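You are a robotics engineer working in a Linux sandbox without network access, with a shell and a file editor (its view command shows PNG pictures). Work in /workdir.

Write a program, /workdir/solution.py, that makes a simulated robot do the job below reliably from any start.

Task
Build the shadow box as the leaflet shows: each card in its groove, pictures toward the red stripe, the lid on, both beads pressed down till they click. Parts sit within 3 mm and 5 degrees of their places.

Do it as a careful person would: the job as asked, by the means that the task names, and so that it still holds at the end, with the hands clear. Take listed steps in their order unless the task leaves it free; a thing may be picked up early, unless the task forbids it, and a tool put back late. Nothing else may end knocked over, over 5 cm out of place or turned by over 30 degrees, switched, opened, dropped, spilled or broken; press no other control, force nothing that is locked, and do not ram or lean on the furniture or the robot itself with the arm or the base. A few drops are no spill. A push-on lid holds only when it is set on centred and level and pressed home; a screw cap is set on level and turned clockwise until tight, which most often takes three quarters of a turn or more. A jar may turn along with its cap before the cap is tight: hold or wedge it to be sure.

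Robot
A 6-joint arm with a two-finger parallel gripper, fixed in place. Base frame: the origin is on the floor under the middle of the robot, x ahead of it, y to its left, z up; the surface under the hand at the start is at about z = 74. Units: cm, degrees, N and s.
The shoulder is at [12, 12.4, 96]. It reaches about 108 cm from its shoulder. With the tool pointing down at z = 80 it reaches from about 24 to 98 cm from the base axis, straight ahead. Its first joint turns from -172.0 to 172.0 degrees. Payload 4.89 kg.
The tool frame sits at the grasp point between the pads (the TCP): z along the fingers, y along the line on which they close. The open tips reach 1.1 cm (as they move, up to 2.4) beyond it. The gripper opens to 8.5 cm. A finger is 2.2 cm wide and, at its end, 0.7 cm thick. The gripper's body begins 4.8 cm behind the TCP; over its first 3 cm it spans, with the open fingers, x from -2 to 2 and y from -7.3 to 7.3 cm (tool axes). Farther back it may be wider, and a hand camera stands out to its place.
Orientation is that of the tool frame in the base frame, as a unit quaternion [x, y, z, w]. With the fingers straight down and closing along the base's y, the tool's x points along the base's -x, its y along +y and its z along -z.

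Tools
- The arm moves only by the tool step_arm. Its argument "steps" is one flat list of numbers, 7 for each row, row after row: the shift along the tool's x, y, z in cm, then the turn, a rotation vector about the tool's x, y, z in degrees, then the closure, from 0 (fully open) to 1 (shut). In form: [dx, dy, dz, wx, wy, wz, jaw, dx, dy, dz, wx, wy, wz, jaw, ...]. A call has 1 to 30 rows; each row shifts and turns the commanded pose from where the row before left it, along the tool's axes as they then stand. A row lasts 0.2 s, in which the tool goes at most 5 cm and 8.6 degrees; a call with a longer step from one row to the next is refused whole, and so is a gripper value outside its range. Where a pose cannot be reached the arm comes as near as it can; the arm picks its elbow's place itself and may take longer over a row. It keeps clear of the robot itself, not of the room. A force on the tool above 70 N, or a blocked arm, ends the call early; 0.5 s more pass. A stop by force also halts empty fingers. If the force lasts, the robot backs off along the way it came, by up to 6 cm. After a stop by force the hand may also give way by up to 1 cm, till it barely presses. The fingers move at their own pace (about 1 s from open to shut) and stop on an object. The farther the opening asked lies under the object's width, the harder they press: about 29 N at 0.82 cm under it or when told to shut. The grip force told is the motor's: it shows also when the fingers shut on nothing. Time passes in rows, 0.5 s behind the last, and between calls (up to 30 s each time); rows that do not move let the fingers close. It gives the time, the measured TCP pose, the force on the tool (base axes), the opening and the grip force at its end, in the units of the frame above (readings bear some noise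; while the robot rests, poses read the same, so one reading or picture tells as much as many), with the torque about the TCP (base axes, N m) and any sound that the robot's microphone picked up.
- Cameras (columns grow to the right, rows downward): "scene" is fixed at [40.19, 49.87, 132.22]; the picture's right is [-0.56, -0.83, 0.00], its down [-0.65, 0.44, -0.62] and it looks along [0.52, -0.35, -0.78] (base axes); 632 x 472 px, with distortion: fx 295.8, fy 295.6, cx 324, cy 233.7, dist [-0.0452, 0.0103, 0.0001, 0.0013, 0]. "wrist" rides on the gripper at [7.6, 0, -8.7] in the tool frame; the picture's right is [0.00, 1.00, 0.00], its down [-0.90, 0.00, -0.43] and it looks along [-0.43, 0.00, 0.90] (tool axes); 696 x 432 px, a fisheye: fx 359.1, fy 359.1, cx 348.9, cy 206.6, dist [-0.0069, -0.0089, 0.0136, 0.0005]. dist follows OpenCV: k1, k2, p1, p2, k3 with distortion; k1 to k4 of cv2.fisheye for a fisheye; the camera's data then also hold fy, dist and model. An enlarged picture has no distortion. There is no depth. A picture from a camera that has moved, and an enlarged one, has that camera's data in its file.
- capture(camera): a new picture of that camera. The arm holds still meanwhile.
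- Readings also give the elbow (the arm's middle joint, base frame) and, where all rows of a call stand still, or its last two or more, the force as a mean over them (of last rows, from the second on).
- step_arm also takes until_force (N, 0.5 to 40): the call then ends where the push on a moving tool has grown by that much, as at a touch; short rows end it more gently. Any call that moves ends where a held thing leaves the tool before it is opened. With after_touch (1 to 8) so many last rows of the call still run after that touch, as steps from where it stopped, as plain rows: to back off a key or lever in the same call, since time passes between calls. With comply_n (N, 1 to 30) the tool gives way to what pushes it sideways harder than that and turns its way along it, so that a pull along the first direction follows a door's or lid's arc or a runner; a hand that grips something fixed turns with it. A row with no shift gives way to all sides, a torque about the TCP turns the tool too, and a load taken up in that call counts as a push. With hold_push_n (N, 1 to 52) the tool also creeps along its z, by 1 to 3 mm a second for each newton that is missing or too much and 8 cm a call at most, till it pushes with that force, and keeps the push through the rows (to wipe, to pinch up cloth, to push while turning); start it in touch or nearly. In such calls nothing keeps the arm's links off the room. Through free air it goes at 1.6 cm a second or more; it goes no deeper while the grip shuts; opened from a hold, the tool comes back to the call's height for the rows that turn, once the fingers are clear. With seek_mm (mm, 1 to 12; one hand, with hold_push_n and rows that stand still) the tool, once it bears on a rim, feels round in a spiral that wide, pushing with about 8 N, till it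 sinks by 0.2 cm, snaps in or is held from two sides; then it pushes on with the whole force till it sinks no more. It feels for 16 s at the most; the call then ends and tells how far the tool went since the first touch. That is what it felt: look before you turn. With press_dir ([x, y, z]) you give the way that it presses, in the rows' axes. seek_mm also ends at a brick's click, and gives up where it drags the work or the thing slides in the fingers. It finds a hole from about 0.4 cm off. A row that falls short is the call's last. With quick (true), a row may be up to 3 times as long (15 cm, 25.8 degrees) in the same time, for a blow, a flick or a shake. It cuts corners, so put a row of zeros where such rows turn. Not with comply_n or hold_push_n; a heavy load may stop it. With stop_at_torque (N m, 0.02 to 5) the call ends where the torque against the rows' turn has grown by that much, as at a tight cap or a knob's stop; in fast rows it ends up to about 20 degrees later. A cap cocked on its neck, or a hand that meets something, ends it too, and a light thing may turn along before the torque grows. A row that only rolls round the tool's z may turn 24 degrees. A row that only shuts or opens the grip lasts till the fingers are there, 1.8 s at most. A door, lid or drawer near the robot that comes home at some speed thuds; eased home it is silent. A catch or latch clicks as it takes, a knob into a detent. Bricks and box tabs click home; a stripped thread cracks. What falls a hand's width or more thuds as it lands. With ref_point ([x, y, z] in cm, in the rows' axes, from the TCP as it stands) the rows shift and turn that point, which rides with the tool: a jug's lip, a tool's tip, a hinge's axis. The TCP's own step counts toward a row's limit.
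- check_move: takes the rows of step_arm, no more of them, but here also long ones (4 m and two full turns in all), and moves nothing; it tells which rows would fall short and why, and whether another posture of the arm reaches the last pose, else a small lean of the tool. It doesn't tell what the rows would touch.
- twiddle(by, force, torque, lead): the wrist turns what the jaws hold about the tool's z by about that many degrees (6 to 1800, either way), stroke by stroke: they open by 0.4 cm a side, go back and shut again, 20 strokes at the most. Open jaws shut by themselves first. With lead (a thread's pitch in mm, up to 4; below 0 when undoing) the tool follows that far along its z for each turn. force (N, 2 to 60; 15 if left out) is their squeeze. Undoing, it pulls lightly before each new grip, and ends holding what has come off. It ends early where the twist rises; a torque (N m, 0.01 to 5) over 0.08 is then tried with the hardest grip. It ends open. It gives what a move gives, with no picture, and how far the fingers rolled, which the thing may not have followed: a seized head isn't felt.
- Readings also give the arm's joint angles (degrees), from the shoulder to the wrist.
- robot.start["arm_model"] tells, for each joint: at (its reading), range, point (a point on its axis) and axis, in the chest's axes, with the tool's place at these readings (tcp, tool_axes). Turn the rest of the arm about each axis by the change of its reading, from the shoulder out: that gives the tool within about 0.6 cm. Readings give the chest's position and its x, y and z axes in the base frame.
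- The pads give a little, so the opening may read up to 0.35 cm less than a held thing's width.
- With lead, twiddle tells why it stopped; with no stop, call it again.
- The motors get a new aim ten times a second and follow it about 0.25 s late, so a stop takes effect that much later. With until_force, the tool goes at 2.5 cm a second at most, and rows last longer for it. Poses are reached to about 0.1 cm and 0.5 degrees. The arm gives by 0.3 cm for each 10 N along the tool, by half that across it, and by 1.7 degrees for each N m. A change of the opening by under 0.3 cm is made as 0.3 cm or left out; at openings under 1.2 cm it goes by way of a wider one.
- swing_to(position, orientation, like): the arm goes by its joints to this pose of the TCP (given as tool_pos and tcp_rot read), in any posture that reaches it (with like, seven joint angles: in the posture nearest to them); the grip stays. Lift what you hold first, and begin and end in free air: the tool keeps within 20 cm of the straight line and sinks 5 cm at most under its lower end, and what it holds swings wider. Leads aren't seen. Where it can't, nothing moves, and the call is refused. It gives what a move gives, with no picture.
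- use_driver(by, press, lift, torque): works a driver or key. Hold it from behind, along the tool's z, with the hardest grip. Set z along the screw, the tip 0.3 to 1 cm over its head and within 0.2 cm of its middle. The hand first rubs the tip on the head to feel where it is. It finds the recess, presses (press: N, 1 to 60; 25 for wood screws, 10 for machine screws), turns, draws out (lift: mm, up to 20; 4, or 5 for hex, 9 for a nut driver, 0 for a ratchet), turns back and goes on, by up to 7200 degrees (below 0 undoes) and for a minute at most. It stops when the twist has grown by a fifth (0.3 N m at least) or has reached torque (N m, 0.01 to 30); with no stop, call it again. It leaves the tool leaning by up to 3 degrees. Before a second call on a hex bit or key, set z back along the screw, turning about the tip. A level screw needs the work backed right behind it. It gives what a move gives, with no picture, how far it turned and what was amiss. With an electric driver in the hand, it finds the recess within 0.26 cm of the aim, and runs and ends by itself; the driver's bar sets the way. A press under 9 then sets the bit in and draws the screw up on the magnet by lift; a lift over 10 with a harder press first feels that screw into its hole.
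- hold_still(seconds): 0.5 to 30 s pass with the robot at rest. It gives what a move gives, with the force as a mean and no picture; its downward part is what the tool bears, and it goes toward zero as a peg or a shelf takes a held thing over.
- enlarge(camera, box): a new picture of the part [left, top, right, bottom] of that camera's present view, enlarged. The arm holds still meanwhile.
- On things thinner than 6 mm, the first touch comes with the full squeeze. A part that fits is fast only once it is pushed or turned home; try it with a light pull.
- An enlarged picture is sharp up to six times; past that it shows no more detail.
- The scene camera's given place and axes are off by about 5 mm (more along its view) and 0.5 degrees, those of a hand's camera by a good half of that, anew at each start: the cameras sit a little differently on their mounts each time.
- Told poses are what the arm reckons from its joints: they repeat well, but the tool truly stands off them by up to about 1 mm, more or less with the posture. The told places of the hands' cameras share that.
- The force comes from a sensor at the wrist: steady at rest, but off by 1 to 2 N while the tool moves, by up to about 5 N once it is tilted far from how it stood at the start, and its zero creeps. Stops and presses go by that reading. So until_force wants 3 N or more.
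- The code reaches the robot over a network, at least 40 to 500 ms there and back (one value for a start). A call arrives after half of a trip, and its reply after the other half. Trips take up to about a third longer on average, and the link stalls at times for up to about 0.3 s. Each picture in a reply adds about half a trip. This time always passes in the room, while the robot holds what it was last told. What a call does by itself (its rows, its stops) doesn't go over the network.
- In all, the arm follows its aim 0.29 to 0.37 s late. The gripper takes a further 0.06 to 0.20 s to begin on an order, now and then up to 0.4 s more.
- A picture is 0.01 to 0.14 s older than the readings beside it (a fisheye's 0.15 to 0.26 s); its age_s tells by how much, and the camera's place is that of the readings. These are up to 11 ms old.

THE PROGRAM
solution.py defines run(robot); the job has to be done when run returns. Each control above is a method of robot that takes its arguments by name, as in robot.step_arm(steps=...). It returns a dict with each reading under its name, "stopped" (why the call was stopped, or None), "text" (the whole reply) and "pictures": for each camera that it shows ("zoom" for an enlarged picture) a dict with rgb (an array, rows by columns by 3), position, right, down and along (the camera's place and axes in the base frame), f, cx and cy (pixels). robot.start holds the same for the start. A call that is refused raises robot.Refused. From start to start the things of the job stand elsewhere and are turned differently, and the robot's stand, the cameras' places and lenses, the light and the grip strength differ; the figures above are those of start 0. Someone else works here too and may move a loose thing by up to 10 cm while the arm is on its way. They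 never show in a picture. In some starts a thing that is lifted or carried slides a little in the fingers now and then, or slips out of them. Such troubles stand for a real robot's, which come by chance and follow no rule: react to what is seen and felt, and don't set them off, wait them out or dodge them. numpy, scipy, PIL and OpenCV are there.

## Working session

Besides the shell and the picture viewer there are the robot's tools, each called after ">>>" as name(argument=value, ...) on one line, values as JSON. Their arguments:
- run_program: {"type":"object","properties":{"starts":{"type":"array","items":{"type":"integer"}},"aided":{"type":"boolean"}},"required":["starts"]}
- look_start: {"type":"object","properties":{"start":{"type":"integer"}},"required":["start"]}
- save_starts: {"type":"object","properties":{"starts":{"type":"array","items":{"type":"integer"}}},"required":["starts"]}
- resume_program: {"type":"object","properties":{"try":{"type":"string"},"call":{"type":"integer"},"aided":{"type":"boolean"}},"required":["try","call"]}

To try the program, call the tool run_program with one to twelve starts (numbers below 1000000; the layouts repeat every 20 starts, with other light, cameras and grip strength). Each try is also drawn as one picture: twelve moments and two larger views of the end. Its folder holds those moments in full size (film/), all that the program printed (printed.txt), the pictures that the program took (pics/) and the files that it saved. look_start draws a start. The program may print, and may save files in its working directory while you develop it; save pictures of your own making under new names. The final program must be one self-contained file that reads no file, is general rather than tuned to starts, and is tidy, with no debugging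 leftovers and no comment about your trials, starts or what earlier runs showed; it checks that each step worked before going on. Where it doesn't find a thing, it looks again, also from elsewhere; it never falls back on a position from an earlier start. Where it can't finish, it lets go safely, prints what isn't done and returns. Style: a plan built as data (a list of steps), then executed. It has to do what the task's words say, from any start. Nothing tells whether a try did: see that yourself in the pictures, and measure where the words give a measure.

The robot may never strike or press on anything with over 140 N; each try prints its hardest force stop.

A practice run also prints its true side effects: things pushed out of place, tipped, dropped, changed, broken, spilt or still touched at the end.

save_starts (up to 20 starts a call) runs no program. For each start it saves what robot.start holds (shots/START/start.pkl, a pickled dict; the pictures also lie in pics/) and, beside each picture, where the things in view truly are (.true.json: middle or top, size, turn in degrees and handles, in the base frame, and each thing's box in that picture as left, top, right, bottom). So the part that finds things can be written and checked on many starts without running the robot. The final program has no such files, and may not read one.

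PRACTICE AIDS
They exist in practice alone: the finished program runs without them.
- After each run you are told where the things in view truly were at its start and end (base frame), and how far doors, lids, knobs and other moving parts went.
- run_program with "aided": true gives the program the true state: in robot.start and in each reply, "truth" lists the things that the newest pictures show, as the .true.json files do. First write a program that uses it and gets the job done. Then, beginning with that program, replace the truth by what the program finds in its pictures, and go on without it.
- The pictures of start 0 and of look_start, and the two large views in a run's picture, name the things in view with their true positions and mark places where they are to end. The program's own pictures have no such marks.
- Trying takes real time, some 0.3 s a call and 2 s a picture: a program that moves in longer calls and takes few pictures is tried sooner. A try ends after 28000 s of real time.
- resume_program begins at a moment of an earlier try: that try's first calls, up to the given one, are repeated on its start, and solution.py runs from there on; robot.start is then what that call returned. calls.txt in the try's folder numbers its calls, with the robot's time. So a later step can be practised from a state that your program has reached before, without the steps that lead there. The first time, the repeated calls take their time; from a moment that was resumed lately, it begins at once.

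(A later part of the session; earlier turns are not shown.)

>>> run_program(starts=[0,1,8,13,14,18], aided=true)

```text
start 0: the program ran to its end; ended at 992 s after 542 calls; force stops 0; side effects: none; picture: runs/021_start0/film.png
truly, at the start (base frame, cm): yellow sunset card middle [66.5, 57.0, 80.1], turned -90.0 degrees; purple hill card middle [66.5, 10.0, 80.1], turned -90.0 degrees; red town card middle [57.5, 49.0, 80.1], turned -90.0 degrees; green tree card middle [57.5, 10.0, 80.1], turned -90.0 degrees; blue river card middle [48.5, 46.0, 80.1], turned -90.0 degrees; cream arch card middle [48.5, 10.0, 80.1], turned -90.0 degrees; slotted lid middle [65.2, -10.3, 76.6], turned -160.0 degrees; red end bead middle [63.9, 37.5, 76.1], turned 68.0 degrees; red end bead middle [60.4, 44.4, 76.1], turned -79.0 degrees
truly, at the end (base frame, cm): yellow sunset card middle [59.8, 27.8, 81.7], turned -91.0 degrees; purple hill card middle [57.9, 27.9, 81.7], turned -91.0 degrees; red town card middle [56.0, 27.8, 81.7], turned -91.0 degrees; green tree card middle [54.1, 27.9, 81.7], turned -91.0 degrees; blue river card middle [52.2, 28.0, 81.7], turned -91.0 degrees; cream arch card middle [50.3, 27.9, 81.7], turned -91.0 degrees; red end bead middle [63.9, 37.5, 76.1], turned 68.0 degrees; red end bead middle [60.4, 44.4, 76.1], turned -79.0 degrees; grooved case middle [55.1, 27.9, 81.8], turned -91.0 degrees; shadow box project board middle [58.0, 28.0, 75.7], turned -90.0 degrees; shadow box leaflet middle [87.2, 22.3, 87.3], turned -90.0 degrees

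start 1: the program ran to its end; ended at 614 s after 290 calls; force stops 0; side effects: none; picture: runs/021_start1/film.png
truly, at the start (base frame, cm): yellow sunset card middle [71.5, 67.0, 80.1], turned -90.0 degrees; purple hill card middle [71.5, 20.0, 80.1], turned -90.0 degrees; red town card middle [62.5, 59.0, 80.1], turned -90.0 degrees; green tree card middle [62.5, 20.0, 80.1], turned -90.0 degrees; blue river card middle [53.5, 56.0, 80.1], turned -90.0 degrees; cream arch card middle [53.5, 20.0, 80.1], turned -90.0 degrees; slotted lid middle [63.1, 0.4, 76.6], turned 176.0 degrees; red end bead middle [71.1, 50.2, 76.1], turned 83.0 degrees; red end bead middle [48.9, 50.6, 75.0], turned -86.0 degrees; grooved case middle [60.0, 38.0, 81.8], turned -90.0 degrees; shadow box project board middle [63.0, 38.0, 75.7], turned -90.0 degrees
truly, at the end (base frame, cm): yellow sunset card middle [64.8, 38.0, 81.7], turned -90.0 degrees; purple hill card middle [62.9, 38.0, 81.7], turned -90.0 degrees; red town card middle [64.9, 52.4, 76.2], turned -7.0 degrees; green tree card middle [62.5, 20.0, 80.1], turned -90.0 degrees; blue river card middle [53.5, 56.0, 80.1], turned -90.0 degrees; cream arch card middle [53.5, 20.0, 80.1], turned -90.0 degrees; slotted lid middle [63.1, 0.4, 76.6], turned 176.0 degrees; red end bead middle [71.1, 50.2, 76.1], turned 84.0 degrees; red end bead middle [48.9, 50.6, 75.0], turned -86.0 degrees; grooved case middle [60.0, 38.0, 81.8], turned -90.0 degrees; shadow box leaflet middle [87.8, 44.6, 87.3], turned -87.0 degrees; shadow box project board middle [63.0, 38.0, 75.7], turned -90.0 degrees

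start 8: the program ran to its end; ended at 2233 s after 971 calls; force stops 0; side effects: none; picture: runs/021_start8/film.png
truly, at the start (base frame, cm): yellow sunset card middle [76.5, 27.0, 80.1], turned -90.0 degrees; purple hill card middle [76.5, -20.0, 80.1], turned -90.0 degrees; red town card middle [67.5, 19.0, 80.1], turned -90.0 degrees; green tree card middle [67.5, -20.0, 80.1], turned -90.0 degrees; blue river card middle [58.5, 16.0, 80.1], turned -90.0 degrees; cream arch card middle [58.5, -20.0, 80.1], turned -90.0 degrees; slotted lid middle [71.6, -42.9, 76.6], turned 124.0 degrees; red end bead middle [49.0, 2.4, 75.0], turned -94.0 degrees; red end bead middle [73.5, 10.7, 76.1], turned -53.0 degrees; grooved case middle [65.0, -2.0, 81.8], turned -90.0 degrees
truly, at the end (base frame, cm): yellow sunset card middle [69.5, -1.6, 81.7], turned -90.0 degrees; purple hill card middle [67.5, -1.7, 81.7], turned -90.0 degrees; red town card middle [65.6, -1.7, 81.7], turned -90.0 degrees; green tree card middle [63.8, -1.7, 81.7], turned -90.0 degrees; blue river card middle [61.9, -1.6, 81.7], turned -90.0 degrees; cream arch card middle [59.9, -1.7, 81.7], turned -90.0 degrees; slotted lid middle [71.1, -42.7, 76.6], turned 123.0 degrees; red end bead middle [49.0, 2.4, 75.0], turned -94.0 degrees; red end bead middle [73.3, 10.9, 76.1], turned -53.0 degrees; grooved case middle [64.7, -1.7, 81.8], turned -90.0 degrees; shadow box project board middle [67.7, -1.7, 75.7], turned -90.0 degrees; shadow box leaflet middle [94.2, -3.4, 87.3], turned -96.0 degrees

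start 13: the program ran to its end; ended at 1878 s after 814 calls; force stops 0; side effects: none; picture: runs/021_start13/film.png
truly, at the start (base frame, cm): yellow sunset card middle [87.3, -20.9, 80.1], turned -135.0 degrees; purple hill card middle [54.1, -54.1, 80.1], turned -135.0 degrees; red town card middle [75.3, -20.2, 80.1], turned -135.0 degrees; green tree card middle [47.7, -47.7, 80.1], turned -135.0 degrees; blue river card middle [66.8, -15.9, 80.1], turned -135.0 degrees; cream arch card middle [41.4, -41.4, 80.1], turned -135.0 degrees; slotted lid middle [33.2, -64.5, 76.6], turned 115.0 degrees; red end bead middle [69.2, -17.3, 76.1], turned -71.0 degrees; red end bead middle [51.4, -18.6, 75.0], turned -126.0 degrees; grooved case middle [58.7, -33.2, 81.8], turned -135.0 degrees; shadow box project board middle [60.8, -35.4, 75.7], turned -135.0 degrees
truly, at the end (base frame, cm): yellow sunset card middle [62.0, -36.6, 81.7], turned -135.0 degrees; purple hill card middle [60.7, -35.1, 81.7], turned -135.0 degrees; red town card middle [59.3, -33.8, 81.7], turned -135.0 degrees; green tree card middle [58.0, -32.5, 81.7], turned -135.0 degrees; blue river card middle [56.6, -31.2, 81.7], turned -135.0 degrees; cream arch card middle [43.0, -39.7, 81.5], turned 135.0 degrees; slotted lid middle [33.2, -64.5, 76.6], turned 115.0 degrees; red end bead middle [69.2, -17.3, 76.1], turned -71.0 degrees; grooved case middle [58.7, -33.2, 81.8], turned -135.0 degrees; shadow box project board middle [60.8, -35.3, 75.7], turned -135.0 degrees; shadow box leaflet middle [81.6, -54.8, 87.3], turned -134.0 degrees

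start 14: the program ran to its end; ended at 758 s after 412 calls; force stops 0; side effects: none; picture: runs/021_start14/film.png
truly, at the start (base frame, cm): yellow sunset card middle [66.5, 57.0, 80.1], turned -90.0 degrees; purple hill card middle [66.5, 10.0, 80.1], turned -90.0 degrees; red town card middle [57.5, 49.0, 80.1], turned -90.0 degrees; green tree card middle [57.5, 10.0, 80.1], turned -90.0 degrees; blue river card middle [48.5, 46.0, 80.1], turned -90.0 degrees; cream arch card middle [48.5, 10.0, 80.1], turned -90.0 degrees; slotted lid middle [57.5, -8.4, 76.6], turned 29.0 degrees; red end bead middle [53.3, 49.0, 76.1], turned -88.0 degrees; red end bead middle [64.3, 39.2, 76.1], turned -8.0 degrees
truly, at the end (base frame, cm): yellow sunset card middle [59.8, 28.0, 81.7], turned -90.0 degrees; purple hill card middle [57.8, 27.9, 81.7], turned -90.0 degrees; red town card middle [55.9, 28.1, 81.7], turned -90.0 degrees; green tree card middle [54.1, 28.0, 81.7], turned -90.0 degrees; blue river card middle [52.1, 28.0, 81.7], turned -90.0 degrees; cream arch card middle [50.3, 28.1, 81.7], turned -90.0 degrees; slotted lid middle [57.5, -8.4, 76.6], turned 29.0 degrees; red end bead middle [53.3, 49.0, 76.1], turned -88.0 degrees; red end bead middle [64.3, 39.2, 76.1], turned -8.0 degrees; grooved case middle [55.0, 28.0, 81.8], turned -90.0 degrees; shadow box project board middle [58.0, 28.0, 75.7], turned -90.0 degrees; shadow box leaflet middle [87.2, 24.5, 87.3], turned -90.0 degrees

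start 18: the program ran to its end; ended at 954 s after 456 calls; force stops 0; side effects: none; picture: runs/021_start18/film.png
truly, at the start (base frame, cm): yellow sunset card middle [66.5, 47.0, 80.1], turned -90.0 degrees; purple hill card middle [66.5, 0.0, 80.1], turned -90.0 degrees; red town card middle [57.5, 39.0, 80.1], turned -90.0 degrees; green tree card middle [57.5, 0.0, 80.1], turned -90.0 degrees; blue river card middle [48.5, 36.0, 80.1], turned -90.0 degrees; cream arch card middle [48.5, 0.0, 80.1], turned -90.0 degrees; slotted lid middle [63.5, -21.6, 76.6], turned -37.0 degrees; red end bead middle [55.3, 29.7, 76.1], turned -144.0 degrees; red end bead middle [63.2, 48.2, 76.1], turned 131.0 degrees; grooved case middle [55.0, 18.0, 81.8], turned -90.0 degrees; shadow box project board middle [58.0, 18.0, 75.7], turned -90.0 degrees; shadow box leaflet middle [83.3, 28.3, 87.3], turned -91.0 degrees
truly, at the end (base frame, cm): yellow sunset card middle [59.8, 17.9, 81.7], turned -90.0 degrees; purple hill card middle [57.8, 18.0, 81.7], turned -90.0 degrees; red town card middle [55.9, 18.0, 81.7], turned -90.0 degrees; green tree card middle [54.0, 17.9, 81.7], turned -90.0 degrees; blue river card middle [52.2, 17.9, 81.7], turned -90.0 degrees; cream arch card middle [50.2, 17.9, 81.7], turned -90.0 degrees; red end bead middle [55.3, 29.7, 76.1], turned -144.0 degrees; red end bead middle [63.2, 48.2, 76.1], turned 131.0 degrees; grooved case middle [55.0, 18.0, 81.8], turned -90.0 degrees; shadow box project board middle [58.0, 18.0, 75.7], turned -90.0 degrees; shadow box leaflet middle [83.3, 28.3, 87.3], turned -91.0 degrees
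```

```bash
cd /workdir && wc -l src/*.py && ls
```

```text
   84 src/00_head.py
  150 src/10_geometry.py
  121 src/20_models.py
  422 src/30_vision.py
  162 src/50_arm.py
  278 src/55_bench.py
  408 src/60_job.py
 1625 total
brief.sh
build.sh
dev
mont.py
old
pics
runs
shots
show.sh
solution.py
src
start0
tab.py
```

```bash
cd /workdir && cat src/60_job.py
```

```text
# ---------------------------------------------------------------- the job

SEARCH_PLACES = [(3, -26), (3, 24), (0, 0), (-18, 22), (-18, -22), (8, 46), (3, -46), (20, 0)]
CLOSE_SIDES = [(180, 25), (90, 25), (270, 25), (0, 20), (135, 25), (225, 25), (45, 20), (315, 20),
               (180, 0), (90, 0), (270, 0), (90, -30), (270, -30), (45, -30), (0, -30)]
CARD_OPENING, BEAD_OPENING = 1.8, 3.2
BITES = [(0, 1.9), (0, 1.2), (20, 1.5), (35, 1.3), (20, 0.9), (35, 0.85), (50, 1.0), (35, 0.55)]
FREE_SPOTS = [(3, 34, 0), (-3, 32, 0), (-1, -31, 0), (7, -31, 0), (3, -36, 0)]


def card_grasp(goals, side, flip, lean, along=0.0, tilt=0.0, depth=1.9):
    """The fingers on the faces of a card, `depth` inside the edge that lies `side` degrees round from its top.

    The hand leans in the card's plane by `lean`. To get under a lying card it is turned about the edge by `tilt`.
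    """
    edge = spin("z", side) @ shift(CARD_HALF[side % 180 // 90], along)
    hand = shift(-depth) @ spin("y", 90) @ pointing_down(90 + flip, lean) @ shift(z=-TIP)
    pose = edge @ spin("y", -tilt) @ shift(z=np.sign(tilt) * (CARD_OPENING / 2 - 0.12)) @ hand
    return Grasp(pose, shift(*(depth + 1.5) * edge[:3, 0]) @ pose, edge @ hand, goals)


def turn_of(pose):
    """How many quarter turns a card is from standing upright; 3 if it doesn't stand on an edge."""
    return 3 if np.abs(pose[2, :2]).max() < 0.98 else 1 - int(round(pose[2, 0]))


def straight_grasp(pose, goals):
    return Grasp(pose, pose @ shift(z=-3.5), pose, goals)


class Job(Bench):
    """The steps of the plan. Each returns whether its part is now in place, and is called until it is."""

    def slot(self, stand):
        return self.kit @ shift(*stand) @ UPRIGHT

    def seat(self, groove):
        return self.case.pose @ shift((2.5 - groove) * GROOVE_PITCH, 0, CASE_FLOOR) @ UPRIGHT

    def survey(self, case):
        """Finds the kit, tells the cards in the stands apart, and notes where lid and beads are."""
        for part in self.parts.values():
            part.pose = None
        self.find_kit()
        cards = [self.parts[name] for name in CARD_LINES]
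        for x, y in SEARCH_PLACES[:2]:
            views = self.look_round(carry(self.kit, (x, y, 0)))
            self.fit_board(views)
            for stand in (stand for stand in STANDS if stand[1] * y > 0):
                pose, support = self.fit_standing_card(views, self.slot(stand))
                if support > 0.3:
                    card = max(cards, key=lambda card: self.way_round(card, views, pose, pose)[1])
                    card.pose, card.sure = self.way_round(card, views, pose, pose)[0], True
                    cards.remove(card)
            self.note_beads(views)
            if self.parts["lid"].pose is None:
                self.spot_lid(self.parts["lid"], views, None)
        return True

    # ---- finding the parts

    def search(self, part, spot):
        """Looks for a part that isn't known to be anywhere: round its last place first, then all over the table."""
        last, part.pose = part.pose, None
        places = carry(self.kit, [(x, y, 0) for x, y in SEARCH_PLACES])
        if last is not None:
            places = [last[:3, 3], *sorted(places, key=lambda place: norm(place - last[:3, 3]))]
        for place in places:
            views = self.look_round(place)
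            self.fit_board(views)
            self.note_beads(views)
            if len(views) > 1 and spot(part, views, last):
                return
        raise Trouble("it is nowhere to be seen")

    def fit_standing_card(self, views, guess):
        return search_pose(views, CARD, guess, [0.1, 0.3, 0.15, 0.3, 0.7, 0.3], 0.2, self.things())

    def way_round(self, card, views, pose, last):
        """Which way round the card would lie at this pose, and how well that agrees with the views."""
        cover, poses, looks = self.things(card), [pose @ flip for flip in FLIPS], (CARD_LOOKS[card.name], BACK_LOOK)
        score = [mark_score(views, card.name, T, cover) + 0.6 * look_score(views, T, CARD_HALF, looks, cover)
                 + (0 if last is None else 0.01 * np.trace(last[:3, :3].T @ T[:3, :3])) for T in poses]
        return poses[np.argmax(score)], max(score)

    def spot_card(self, card, views, last):
        """Seeks the card in the free stands and grooves, and then wherever else it may have come to rest."""
        def free(poses):
            return [pose for pose in poses if views[0].sees(pose[None, :3, 3])[0]
                    and np.median(distance_to(self.loose(self.case), card.points(pose))) > 1]

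        def judged(fits):
            return [self.way_round(card, views, pose, last) for pose, support in fits if support > 0.5]

        found = judged(self.fit_standing_card(views, pose) for pose in free(map(self.slot, STANDS)))
        found += [fit for fit in judged((pose, 1) for pose in free(map(self.seat, range(6)))) if fit[1] > 0.7]
        if all(likeness < 0.85 for _, likeness in found):
            found += judged(self.find_flat(views, CARD, CARD_HALF, (CARD_LOOKS[card.name], BACK_LOOK)))
        pose, likeness = max(found, key=score_of, default=(None, 0))
        if likeness > 0.4:
            card.pose, card.sure = pose, True
        return card.sure

    def spot_lid(self, lid, views, last):
        pose, support = max(self.find_flat(views, LID, CASE_HALF, (LID_LOOK, LID_LOOK)), key=score_of, default=(None, 0))
        if support > 0.5:
            lid.pose, lid.sure = pose, True
        return lid.sure

    def find_flat(self, views, shape, half, looks):
        """Fits of a flat thing that rests on something; the leaflet's pictures don't."""
        bearers = self.ground() + self.things(self.parts["leaflet"])
        return [fit for fit in find_plates(views, shape, half, looks, self.ground(), self.things())
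                if distance_to(bearers, carry(fit[0], shape.points)).min() < 0.6]

    def loose_beads_in(self, view):
        """The rough places of the beads in a view, but for those already fitted and those printed on the leaflet."""
        shams = [part for part in self.beads if part.done] + [self.parts["leaflet"]]
        cover = [solid for part in shams for solid in moved_solids(part.pose, part.shape.solids)]
        places = spot_beads(view, self.ground() + self.things(*shams, *self.beads))
        return [place for place in places if view.sees(place[None], cover)[0]]

    def note_beads(self, views):
        """Takes the places that two views agree on for those of the beads that are still to be fitted."""
        seen, places = [place for view in views for place in self.loose_beads_in(view)], []
        for place in seen:
            alike = [other for other in seen if norm(other - place) < 1.3]
            if len(alike) > 1 and all(norm(other - place) > 1.5 for other in places):
                places.append(np.mean(alike, axis=0))
        for bead, place in zip([bead for bead in self.beads if not bead.done], places):
            bead.pose, bead.sure = shift(*place), False

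    def spot_bead(self, bead, views=None, last=None):
        """Looks closely at the place of a bead, to tell how it lies."""
        if bead.pose is None:
            return False
        rough, bead.pose, sights = bead.pose[:3, 3], None, []
        for view in self.look_from(CLOSE_SIDES, 3, rough + BEAD.points, 28, in_sight=0.7, margin=4):
            places = self.loose_beads_in(view)
            sights += [(view, min(places, key=lambda place: norm(place - rough)))] if places else []
        if len(sights) < 2:
            return False
        views, places = zip(*sights)
        pose, support = fit_bead(views, crossing([view.eye for view in views], places))
        if support > 0.45 and all(norm((pose - other.pose)[:3, 3]) > 1.5 for other in self.beads if other.done):
            bead.pose, bead.sure = shift(*pose[:3, 3]) if tilt_of(pose) < 20 else pose, True
        return bead.sure

    # ---- the cards

    def take_card(self, card, grasp):
        def look_again(view):
            spread = [0.1, 0.15, 0.2, 0.7, 0.7, 0.3]
            return fit_pose([view], CARD, card.pose, spread, (16, 10, 6, 3, 2), self.things(card))

        self.take(card, CARD_OPENING, grasp, (0.1, 1.5), look_again)
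        self.draw_clear(card)

    def draw_clear(self, card):
        """Draws the held card sideways out of another card's window, or from under it, where it has to."""
        others = self.loose(card, self.case, *self.beads)
        ahead = card.points(self.held_pose()) + np.arange(0, 10, 0.25)[:, None, None] * (0, 0, 1)
        for length, heading in product((0, 1, 2, 3.5, 5, 7), range(0, 360, 30)):
            step = carry(spin("z", heading), (length, 0, 0))
            path = line(self.arm.pose, shift(*step) @ self.arm.pose, 0.5)
            if distance_to(others, ahead + step).min() > 0.4 and self.room(path, self.arm.opening).min() > 0:
                if length:
                    self.arm.follow(path, until_force=4)
                return

    def insert_card(self, card, groove):
        def measure():
            pose = sight_held_card(self.track_case(), self.held_pose())
            self.in_hand = inv(self.arm.pose) @ pose

        if not card.sure:
            self.search(card, self.spot_card)
        if near(card.pose, self.seat(groove), 0.3, 4):
            return self.check_card(card, groove, self.look_from(CLOSE_SIDES, 2, self.case.points(), 29))
        grasps = [card_grasp([self.seat(groove)], 0, flip, lean) for lean in (14, 22, 30) for flip in (0, 180)]
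        choice = turn_of(card.pose) == 0 and self.choose_grasp(card, CARD_OPENING, 0.7, grasps)
        if not choice:
            return self.stand_card(card)
        self.take_card(card, choice[0])
        self.fit_in(lambda: self.seat(groove), measure, CASE_TOP - CASE_FLOOR, 0.2)
        self.let_go(0.7)
        return self.check_card(card, groove, [self.arm.look(self.case.points())])

    def check_card(self, card, groove, views):
        """Whether the views show the card all the way down in its groove."""
        self.fit_case(views, 0.4)
        pose, support = fit_pose(views, CARD, self.seat(groove), [0.1] * 6, (7, 5, 3, 2), self.things(card))
        seated = support > 0.3 and near(pose, self.seat(groove), 0.3, 4)
        card.pose, card.sure = self.seat(groove) if seated else pose, support > 0.3
        return seated

    def card_rests(self, card):
        """The poses in which the card can stand in the free stands, the most upright and the handiest first."""
        turns = [(0, 0), (90, 2.5), (90, -2.5), (270, 2.5), (270, -2.5), (180, 0)]
        rests = [self.kit @ shift(x, y + aside, CARD_HALF[turn % 180 // 90]) @ spin("z", facing) @ spin("y", -90)
                 @ spin("z", turn) for (x, y), facing, (turn, aside) in product(STANDS, (0, 180), turns)]
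        rests = [rest for rest in rests if distance_to(self.loose(card), card.points(rest)).min() > 1]
        return sorted(rests, key=lambda T: (turn_of(T), norm(carry(T, (20, 0, 0))) + norm((T - card.pose)[:3, 3]) / 2))

    def card_grasps(self, card):
        """The grasps by which the card can be stood up better than it is, or at least otherwise; the surest first."""
        rests = np.array([rest for rest in self.card_rests(card) if not near(rest, card.pose, 6, 10)])
        turns, present, ranked = np.array([turn_of(rest) for rest in rests]), turn_of(card.pose), []
        for side, flip, lean, along in product((0, 90, 180, 270), (0, 180), (0, 25, -25, 45, -45), (0, 2, -2, 4, -4)):
            from_above = (rests @ card_grasp(None, side, flip, lean).hold)[:, 2, 2] < -0.6
            turn = turns[from_above].min(initial=4)
            goals = list(rests[from_above & (turns == turn)])
            for (rank, (tilt, depth)), sign in product(enumerate(BITES), (1, -1)):
                if turn <= present and (present == 3 if tilt else sign > 0):
                    grasp = card_grasp(goals, side, flip, lean, along, sign * tilt, depth)
                    ranked.append((rank + 1.5 * turn + 9 * (turn == present) + abs(lean) / 30 + abs(along) / 4, grasp))
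        return [grasp for _, grasp in sorted(ranked, key=lambda entry: entry[0])]

    def stand_card(self, card):
        """Takes a card by whichever edge the fingers get round, and stands it in a stand."""
        views = self.look_from(CLOSE_SIDES, 3, card.points(), 30, in_sight=0.5, margin=3)
        self.fit_board(views)
        card.pose, support = search_pose(views, CARD, card.pose, [0.2, 0.2, 0.2, 1, 1, 1], 0.15, self.things(card))
        if support < 0.35:
            raise Trouble("it isn't where it was")
        choice = self.choose_grasp(card, CARD_OPENING, CARD_OPENING, self.card_grasps(card))
        if not choice:
            return self.drag_card(card)
        self.take_card(card, choice[0])
        self.put_card_in_stand(card, [choice[1]] + self.card_rests(card))
        return False

    def put_card_in_stand(self, card, rests):
        """Stands the held card in the first of these poses that the hand gets to."""
        rests = [rest for rest in rests if (rest @ inv(self.in_hand))[2, 2] < -0.6
                 and self.room(rest @ inv(self.in_hand), CARD_OPENING)[0] > 0]
        rest = rests[self.go([shift(z=STAND_HEIGHT + HOVER) @ rest @ inv(self.in_hand) for rest in rests])]
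        on_board, jaws = inv(self.kit) @ rest, ring(*rest[:2, 3], self.kit[2, 3], 8)[:, 0]
        self.fit_in(lambda: self.kit @ on_board, lambda: self.fit_board([self.arm.look(jaws)]), STAND_HEIGHT, 0.15)
        self.let_go(CARD_OPENING)
        card.pose, card.sure = self.kit @ on_board, False

    def drag_card(self, card):
        raise Trouble("there is no way to take it")

    # ---- the lid

    def put_lid_on(self, lid):
        arm = self.arm
        if not lid.sure:
            self.search(lid, self.spot_lid)

        def look_again(view):
            return search_pose([view], LID, lid.pose, [0.2, 0.2, 0.2, 1, 1, 1], 0.2, self.ground() + self.things(lid))

        def measure():
            view = arm.look(lid.points(self.held_pose()))
            self.note_held(*search_pose([view], LID, self.held_pose(), [0.1, 0.1, 0.4, 1.5, 1.5, 1.5], 0.15))

        homes = [self.case.pose @ shift(z=CASE_TOP) @ spin("z", turn) for turn in (0, 180)]
        if any(near(lid.pose, home, 0.25, 2) for home in homes):
            return True
        grasps = [straight_grasp(shift(z=1.0) @ pointing_down(heading, lean) @ shift(z=-TIP - abs(lean) / 60), homes)
                  for lean in (0, -15, 15, -30, 30) for heading in (90, 270, 0, 180, 45, 135, 225, 315)]
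        choice = self.choose_grasp(lid, 4.5, 3.2, grasps)
        if not choice:
            raise Trouble("there is no way to take it")
        self.take(lid, 4.5, choice[0], (1.2, 2.6), look_again)
        on_case, depth = inv(self.case.pose) @ choice[1], PEG_TOP - CASE_TOP
        over = shift(z=depth + HOVER) @ choice[1] @ inv(self.in_hand)
        self.go(sorted([over @ shift(y=side * 15) for side in (1, -1)], key=lambda T: norm((T - arm.pose)[:3, 3])))
        self.track_case()
        self.fit_in(lambda: self.case.pose @ on_case, measure, depth, 0.15)
        self.let_go(3.2)
        lid.pose, support = look_again(arm.look(lid.points()))
        lid.sure = support > 0.3
        return lid.sure and near(lid.pose, self.case.pose @ on_case, 0.25, 2)

    # ---- the beads

    def take_bead(self, bead, grasp):
        self.take(bead, BEAD_OPENING, grasp, (1.4, 2.6), lambda view: sight_bead(view, bead.pose, [2]), margin=4)

    def press_bead_on(self, bead, side):
        arm = self.arm
        if not bead.sure and not self.spot_bead(bead):
            self.search(bead, self.spot_bead)

        def home():
            return self.case.pose @ shift(0, side * PEG_Y, CASE_TOP + LID_THICKNESS + BEAD_RADIUS)

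        def measure():
            self.track_case()
            self.note_held(*sight_bead(arm.look(bead.points(self.held_pose()), margin=4), self.held_pose(), [0, 1]))

        arm.clicked = False
        if tilt_of(bead.pose) < 25 and norm((bead.pose - home())[:3, 3]) < 0.7:
            return self.push_bead_home(bead, home())
        grasps = []
        for lean, heading in product((0, 12, -12), range(0, 360, 30)):
            pose = pointing_down(heading, lean) @ shift(z=0.7 - abs(lean) / 70 - TIP)
            grasps.append(straight_grasp(pose, [home() @ spin("z", turn - heading) for turn in (180, 90 * side, -90 * side)]))
        choice = tilt_of(bead.pose) < 25 and self.choose_grasp(bead, BEAD_OPENING, 2.8, grasps)
        if not choice:
            return self.turn_bead_up(bead)
        self.take_bead(bead, choice[0])
        turn = inv(home()) @ choice[1]
        self.fit_in(lambda: home() @ turn, measure, PEG_TOP - CASE_TOP - LID_THICKNESS, 0.13)
        self.let_go(2.8)
        return self.check_bead(bead, home()) and self.push_bead_home(bead, home())

    def check_bead(self, bead, home):
        bead.pose, support = sight_bead(self.arm.look(bead.points(home), margin=4), home, [0, 1])
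        bead.sure = support > 0.3 and norm((bead.pose - home)[:3, 3]) < 0.7
        return bead.sure

    def push_bead_home(self, bead, home):
        """Presses a bead that sits on its peg down with the shut fingertips."""
        arm = self.arm
        arm.open_to(0)
        self.go([home @ shift(z=BEAD_RADIUS + 2.5) @ pointing_down(heading) @ shift(z=-TIP) for heading in (180, 90, 270)])
        arm.lower(3, 0.12, 4)
        seated = arm.press_till_click() and abs((carry(arm.pose, (0, 0, TIP)) - home[:3, 3])[2] - BEAD_RADIUS) < 0.5
        arm.rise(3)
        arm.open_to(BEAD_OPENING)
        return self.check_bead(bead, home) and seated

    def turn_bead_up(self, bead):
        """Sets a bead down on a free spot: upright if one grasp can do that, else on its side."""
        axis, place = bead.pose[:3, 2], shift(*bead.pose[:3, 3])
        toward, ranked = np.degrees(np.arctan2(axis[1], axis[0])), []
        spots = sorted(carry(self.kit, FREE_SPOTS), key=lambda spot: abs(norm(spot[:2]) - 60))
        spots = [spot for spot in spots if distance_to(self.things(bead), spot + (0, 0, 1)) > 4][:2]
        leans = (0, 15, -15, 30, -30, 40, -40)
        for turn, lean, after, aside in product(range(0, 360, 30), leans, leans, (0, 0.3, -0.3, 0.6, -0.6)):
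            if turn % 180 == 0 or after == 0:
                pose = inv(bead.pose) @ place @ pointing_down(toward + turn, lean) @ shift(aside, 0, 0.4 - TIP)
                rests = [pointing_down(heading, after) @ inv(pose) for heading in range(0, 360, 45)]
                left = tilt_of(rests[0])
                rank = max(left, 20) if left < 32 else 50 + abs(left - 90) + (turn % 90 > 0) * 10
                ranked.append((rank + 0.1 * (abs(lean) + abs(after)) + 9 * abs(aside), pose, rests))

        def goals(rests):
            return [shift(*spot[:2], spot[2] - bead.points(rest)[:, 2].min() + rest[2, 3]) @ framed(rest[:3, :3].T, np.zeros(3))
                    for spot in spots for rest in rests]

        grasps = (straight_grasp(pose, goals(rests)) for _, pose, rests in sorted(ranked, key=lambda entry: entry[0]))
        choice = self.choose_grasp(bead, BEAD_OPENING, BEAD_OPENING, grasps)
        if not choice:
            raise Trouble("there is no way to take it")
        self.take_bead(bead, choice[0])
        self.set_down(choice[1], BEAD_OPENING)
        bead.sure = False
        return False

    # ---- running the plan

    def free_hand(self):
        """After a trouble: puts down what is still held, or notes where it was lost."""
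        arm, part = self.arm, self.held
        if not part:
            return
        arm.open_to(0)
        try:
            if arm.opening < 0.1:
                arm.rise(3, force=8)
            elif part.shape is CARD:
                self.put_card_in_stand(part, self.card_rests(part))
            else:
                self.set_down(part.pose, arm.opening + 0.8)
        finally:
            if self.held and arm.opening > 0.1:
                arm.lower(30, 0.5, 4)
                self.let_go(arm.opening + 0.8)
            elif self.held:
                part.pose, self.held = self.held_pose(), None

    def withdraw(self):
        """Puts down whatever is held and takes the hand clear of the work."""
        with suppress(*self.troubles):
            self.free_hand()
        with suppress(*self.troubles):
            self.arm.rise(max(self.kit[2, 3] + 28 - self.arm.pose[2, 3], 0))
            self.arm.open_to(FULL_OPENING)

    def carry_out(self, action, name, *details):
        """Works at one step of the plan. Returns whether it is done."""
        part = self.parts[name]
        for self.attempt in range(ATTEMPTS):
            try:
                self.free_hand()
                part.done = getattr(self, action)(part, *details)
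            except self.troubles as trouble:
                print(f"{name}: {trouble}")
                part.sure = False
            if part.done:
                return True
        return False


def run(robot):
    job = Job(robot)
    left = list(dropwhile(lambda step: job.carry_out(*step), PLAN))
    job.withdraw()
    for action, name, *_ in left:
        print(f"not done: {action.replace('_', ' ')} ({name})")
    if not left:
        print("The shadow box is built.")
```

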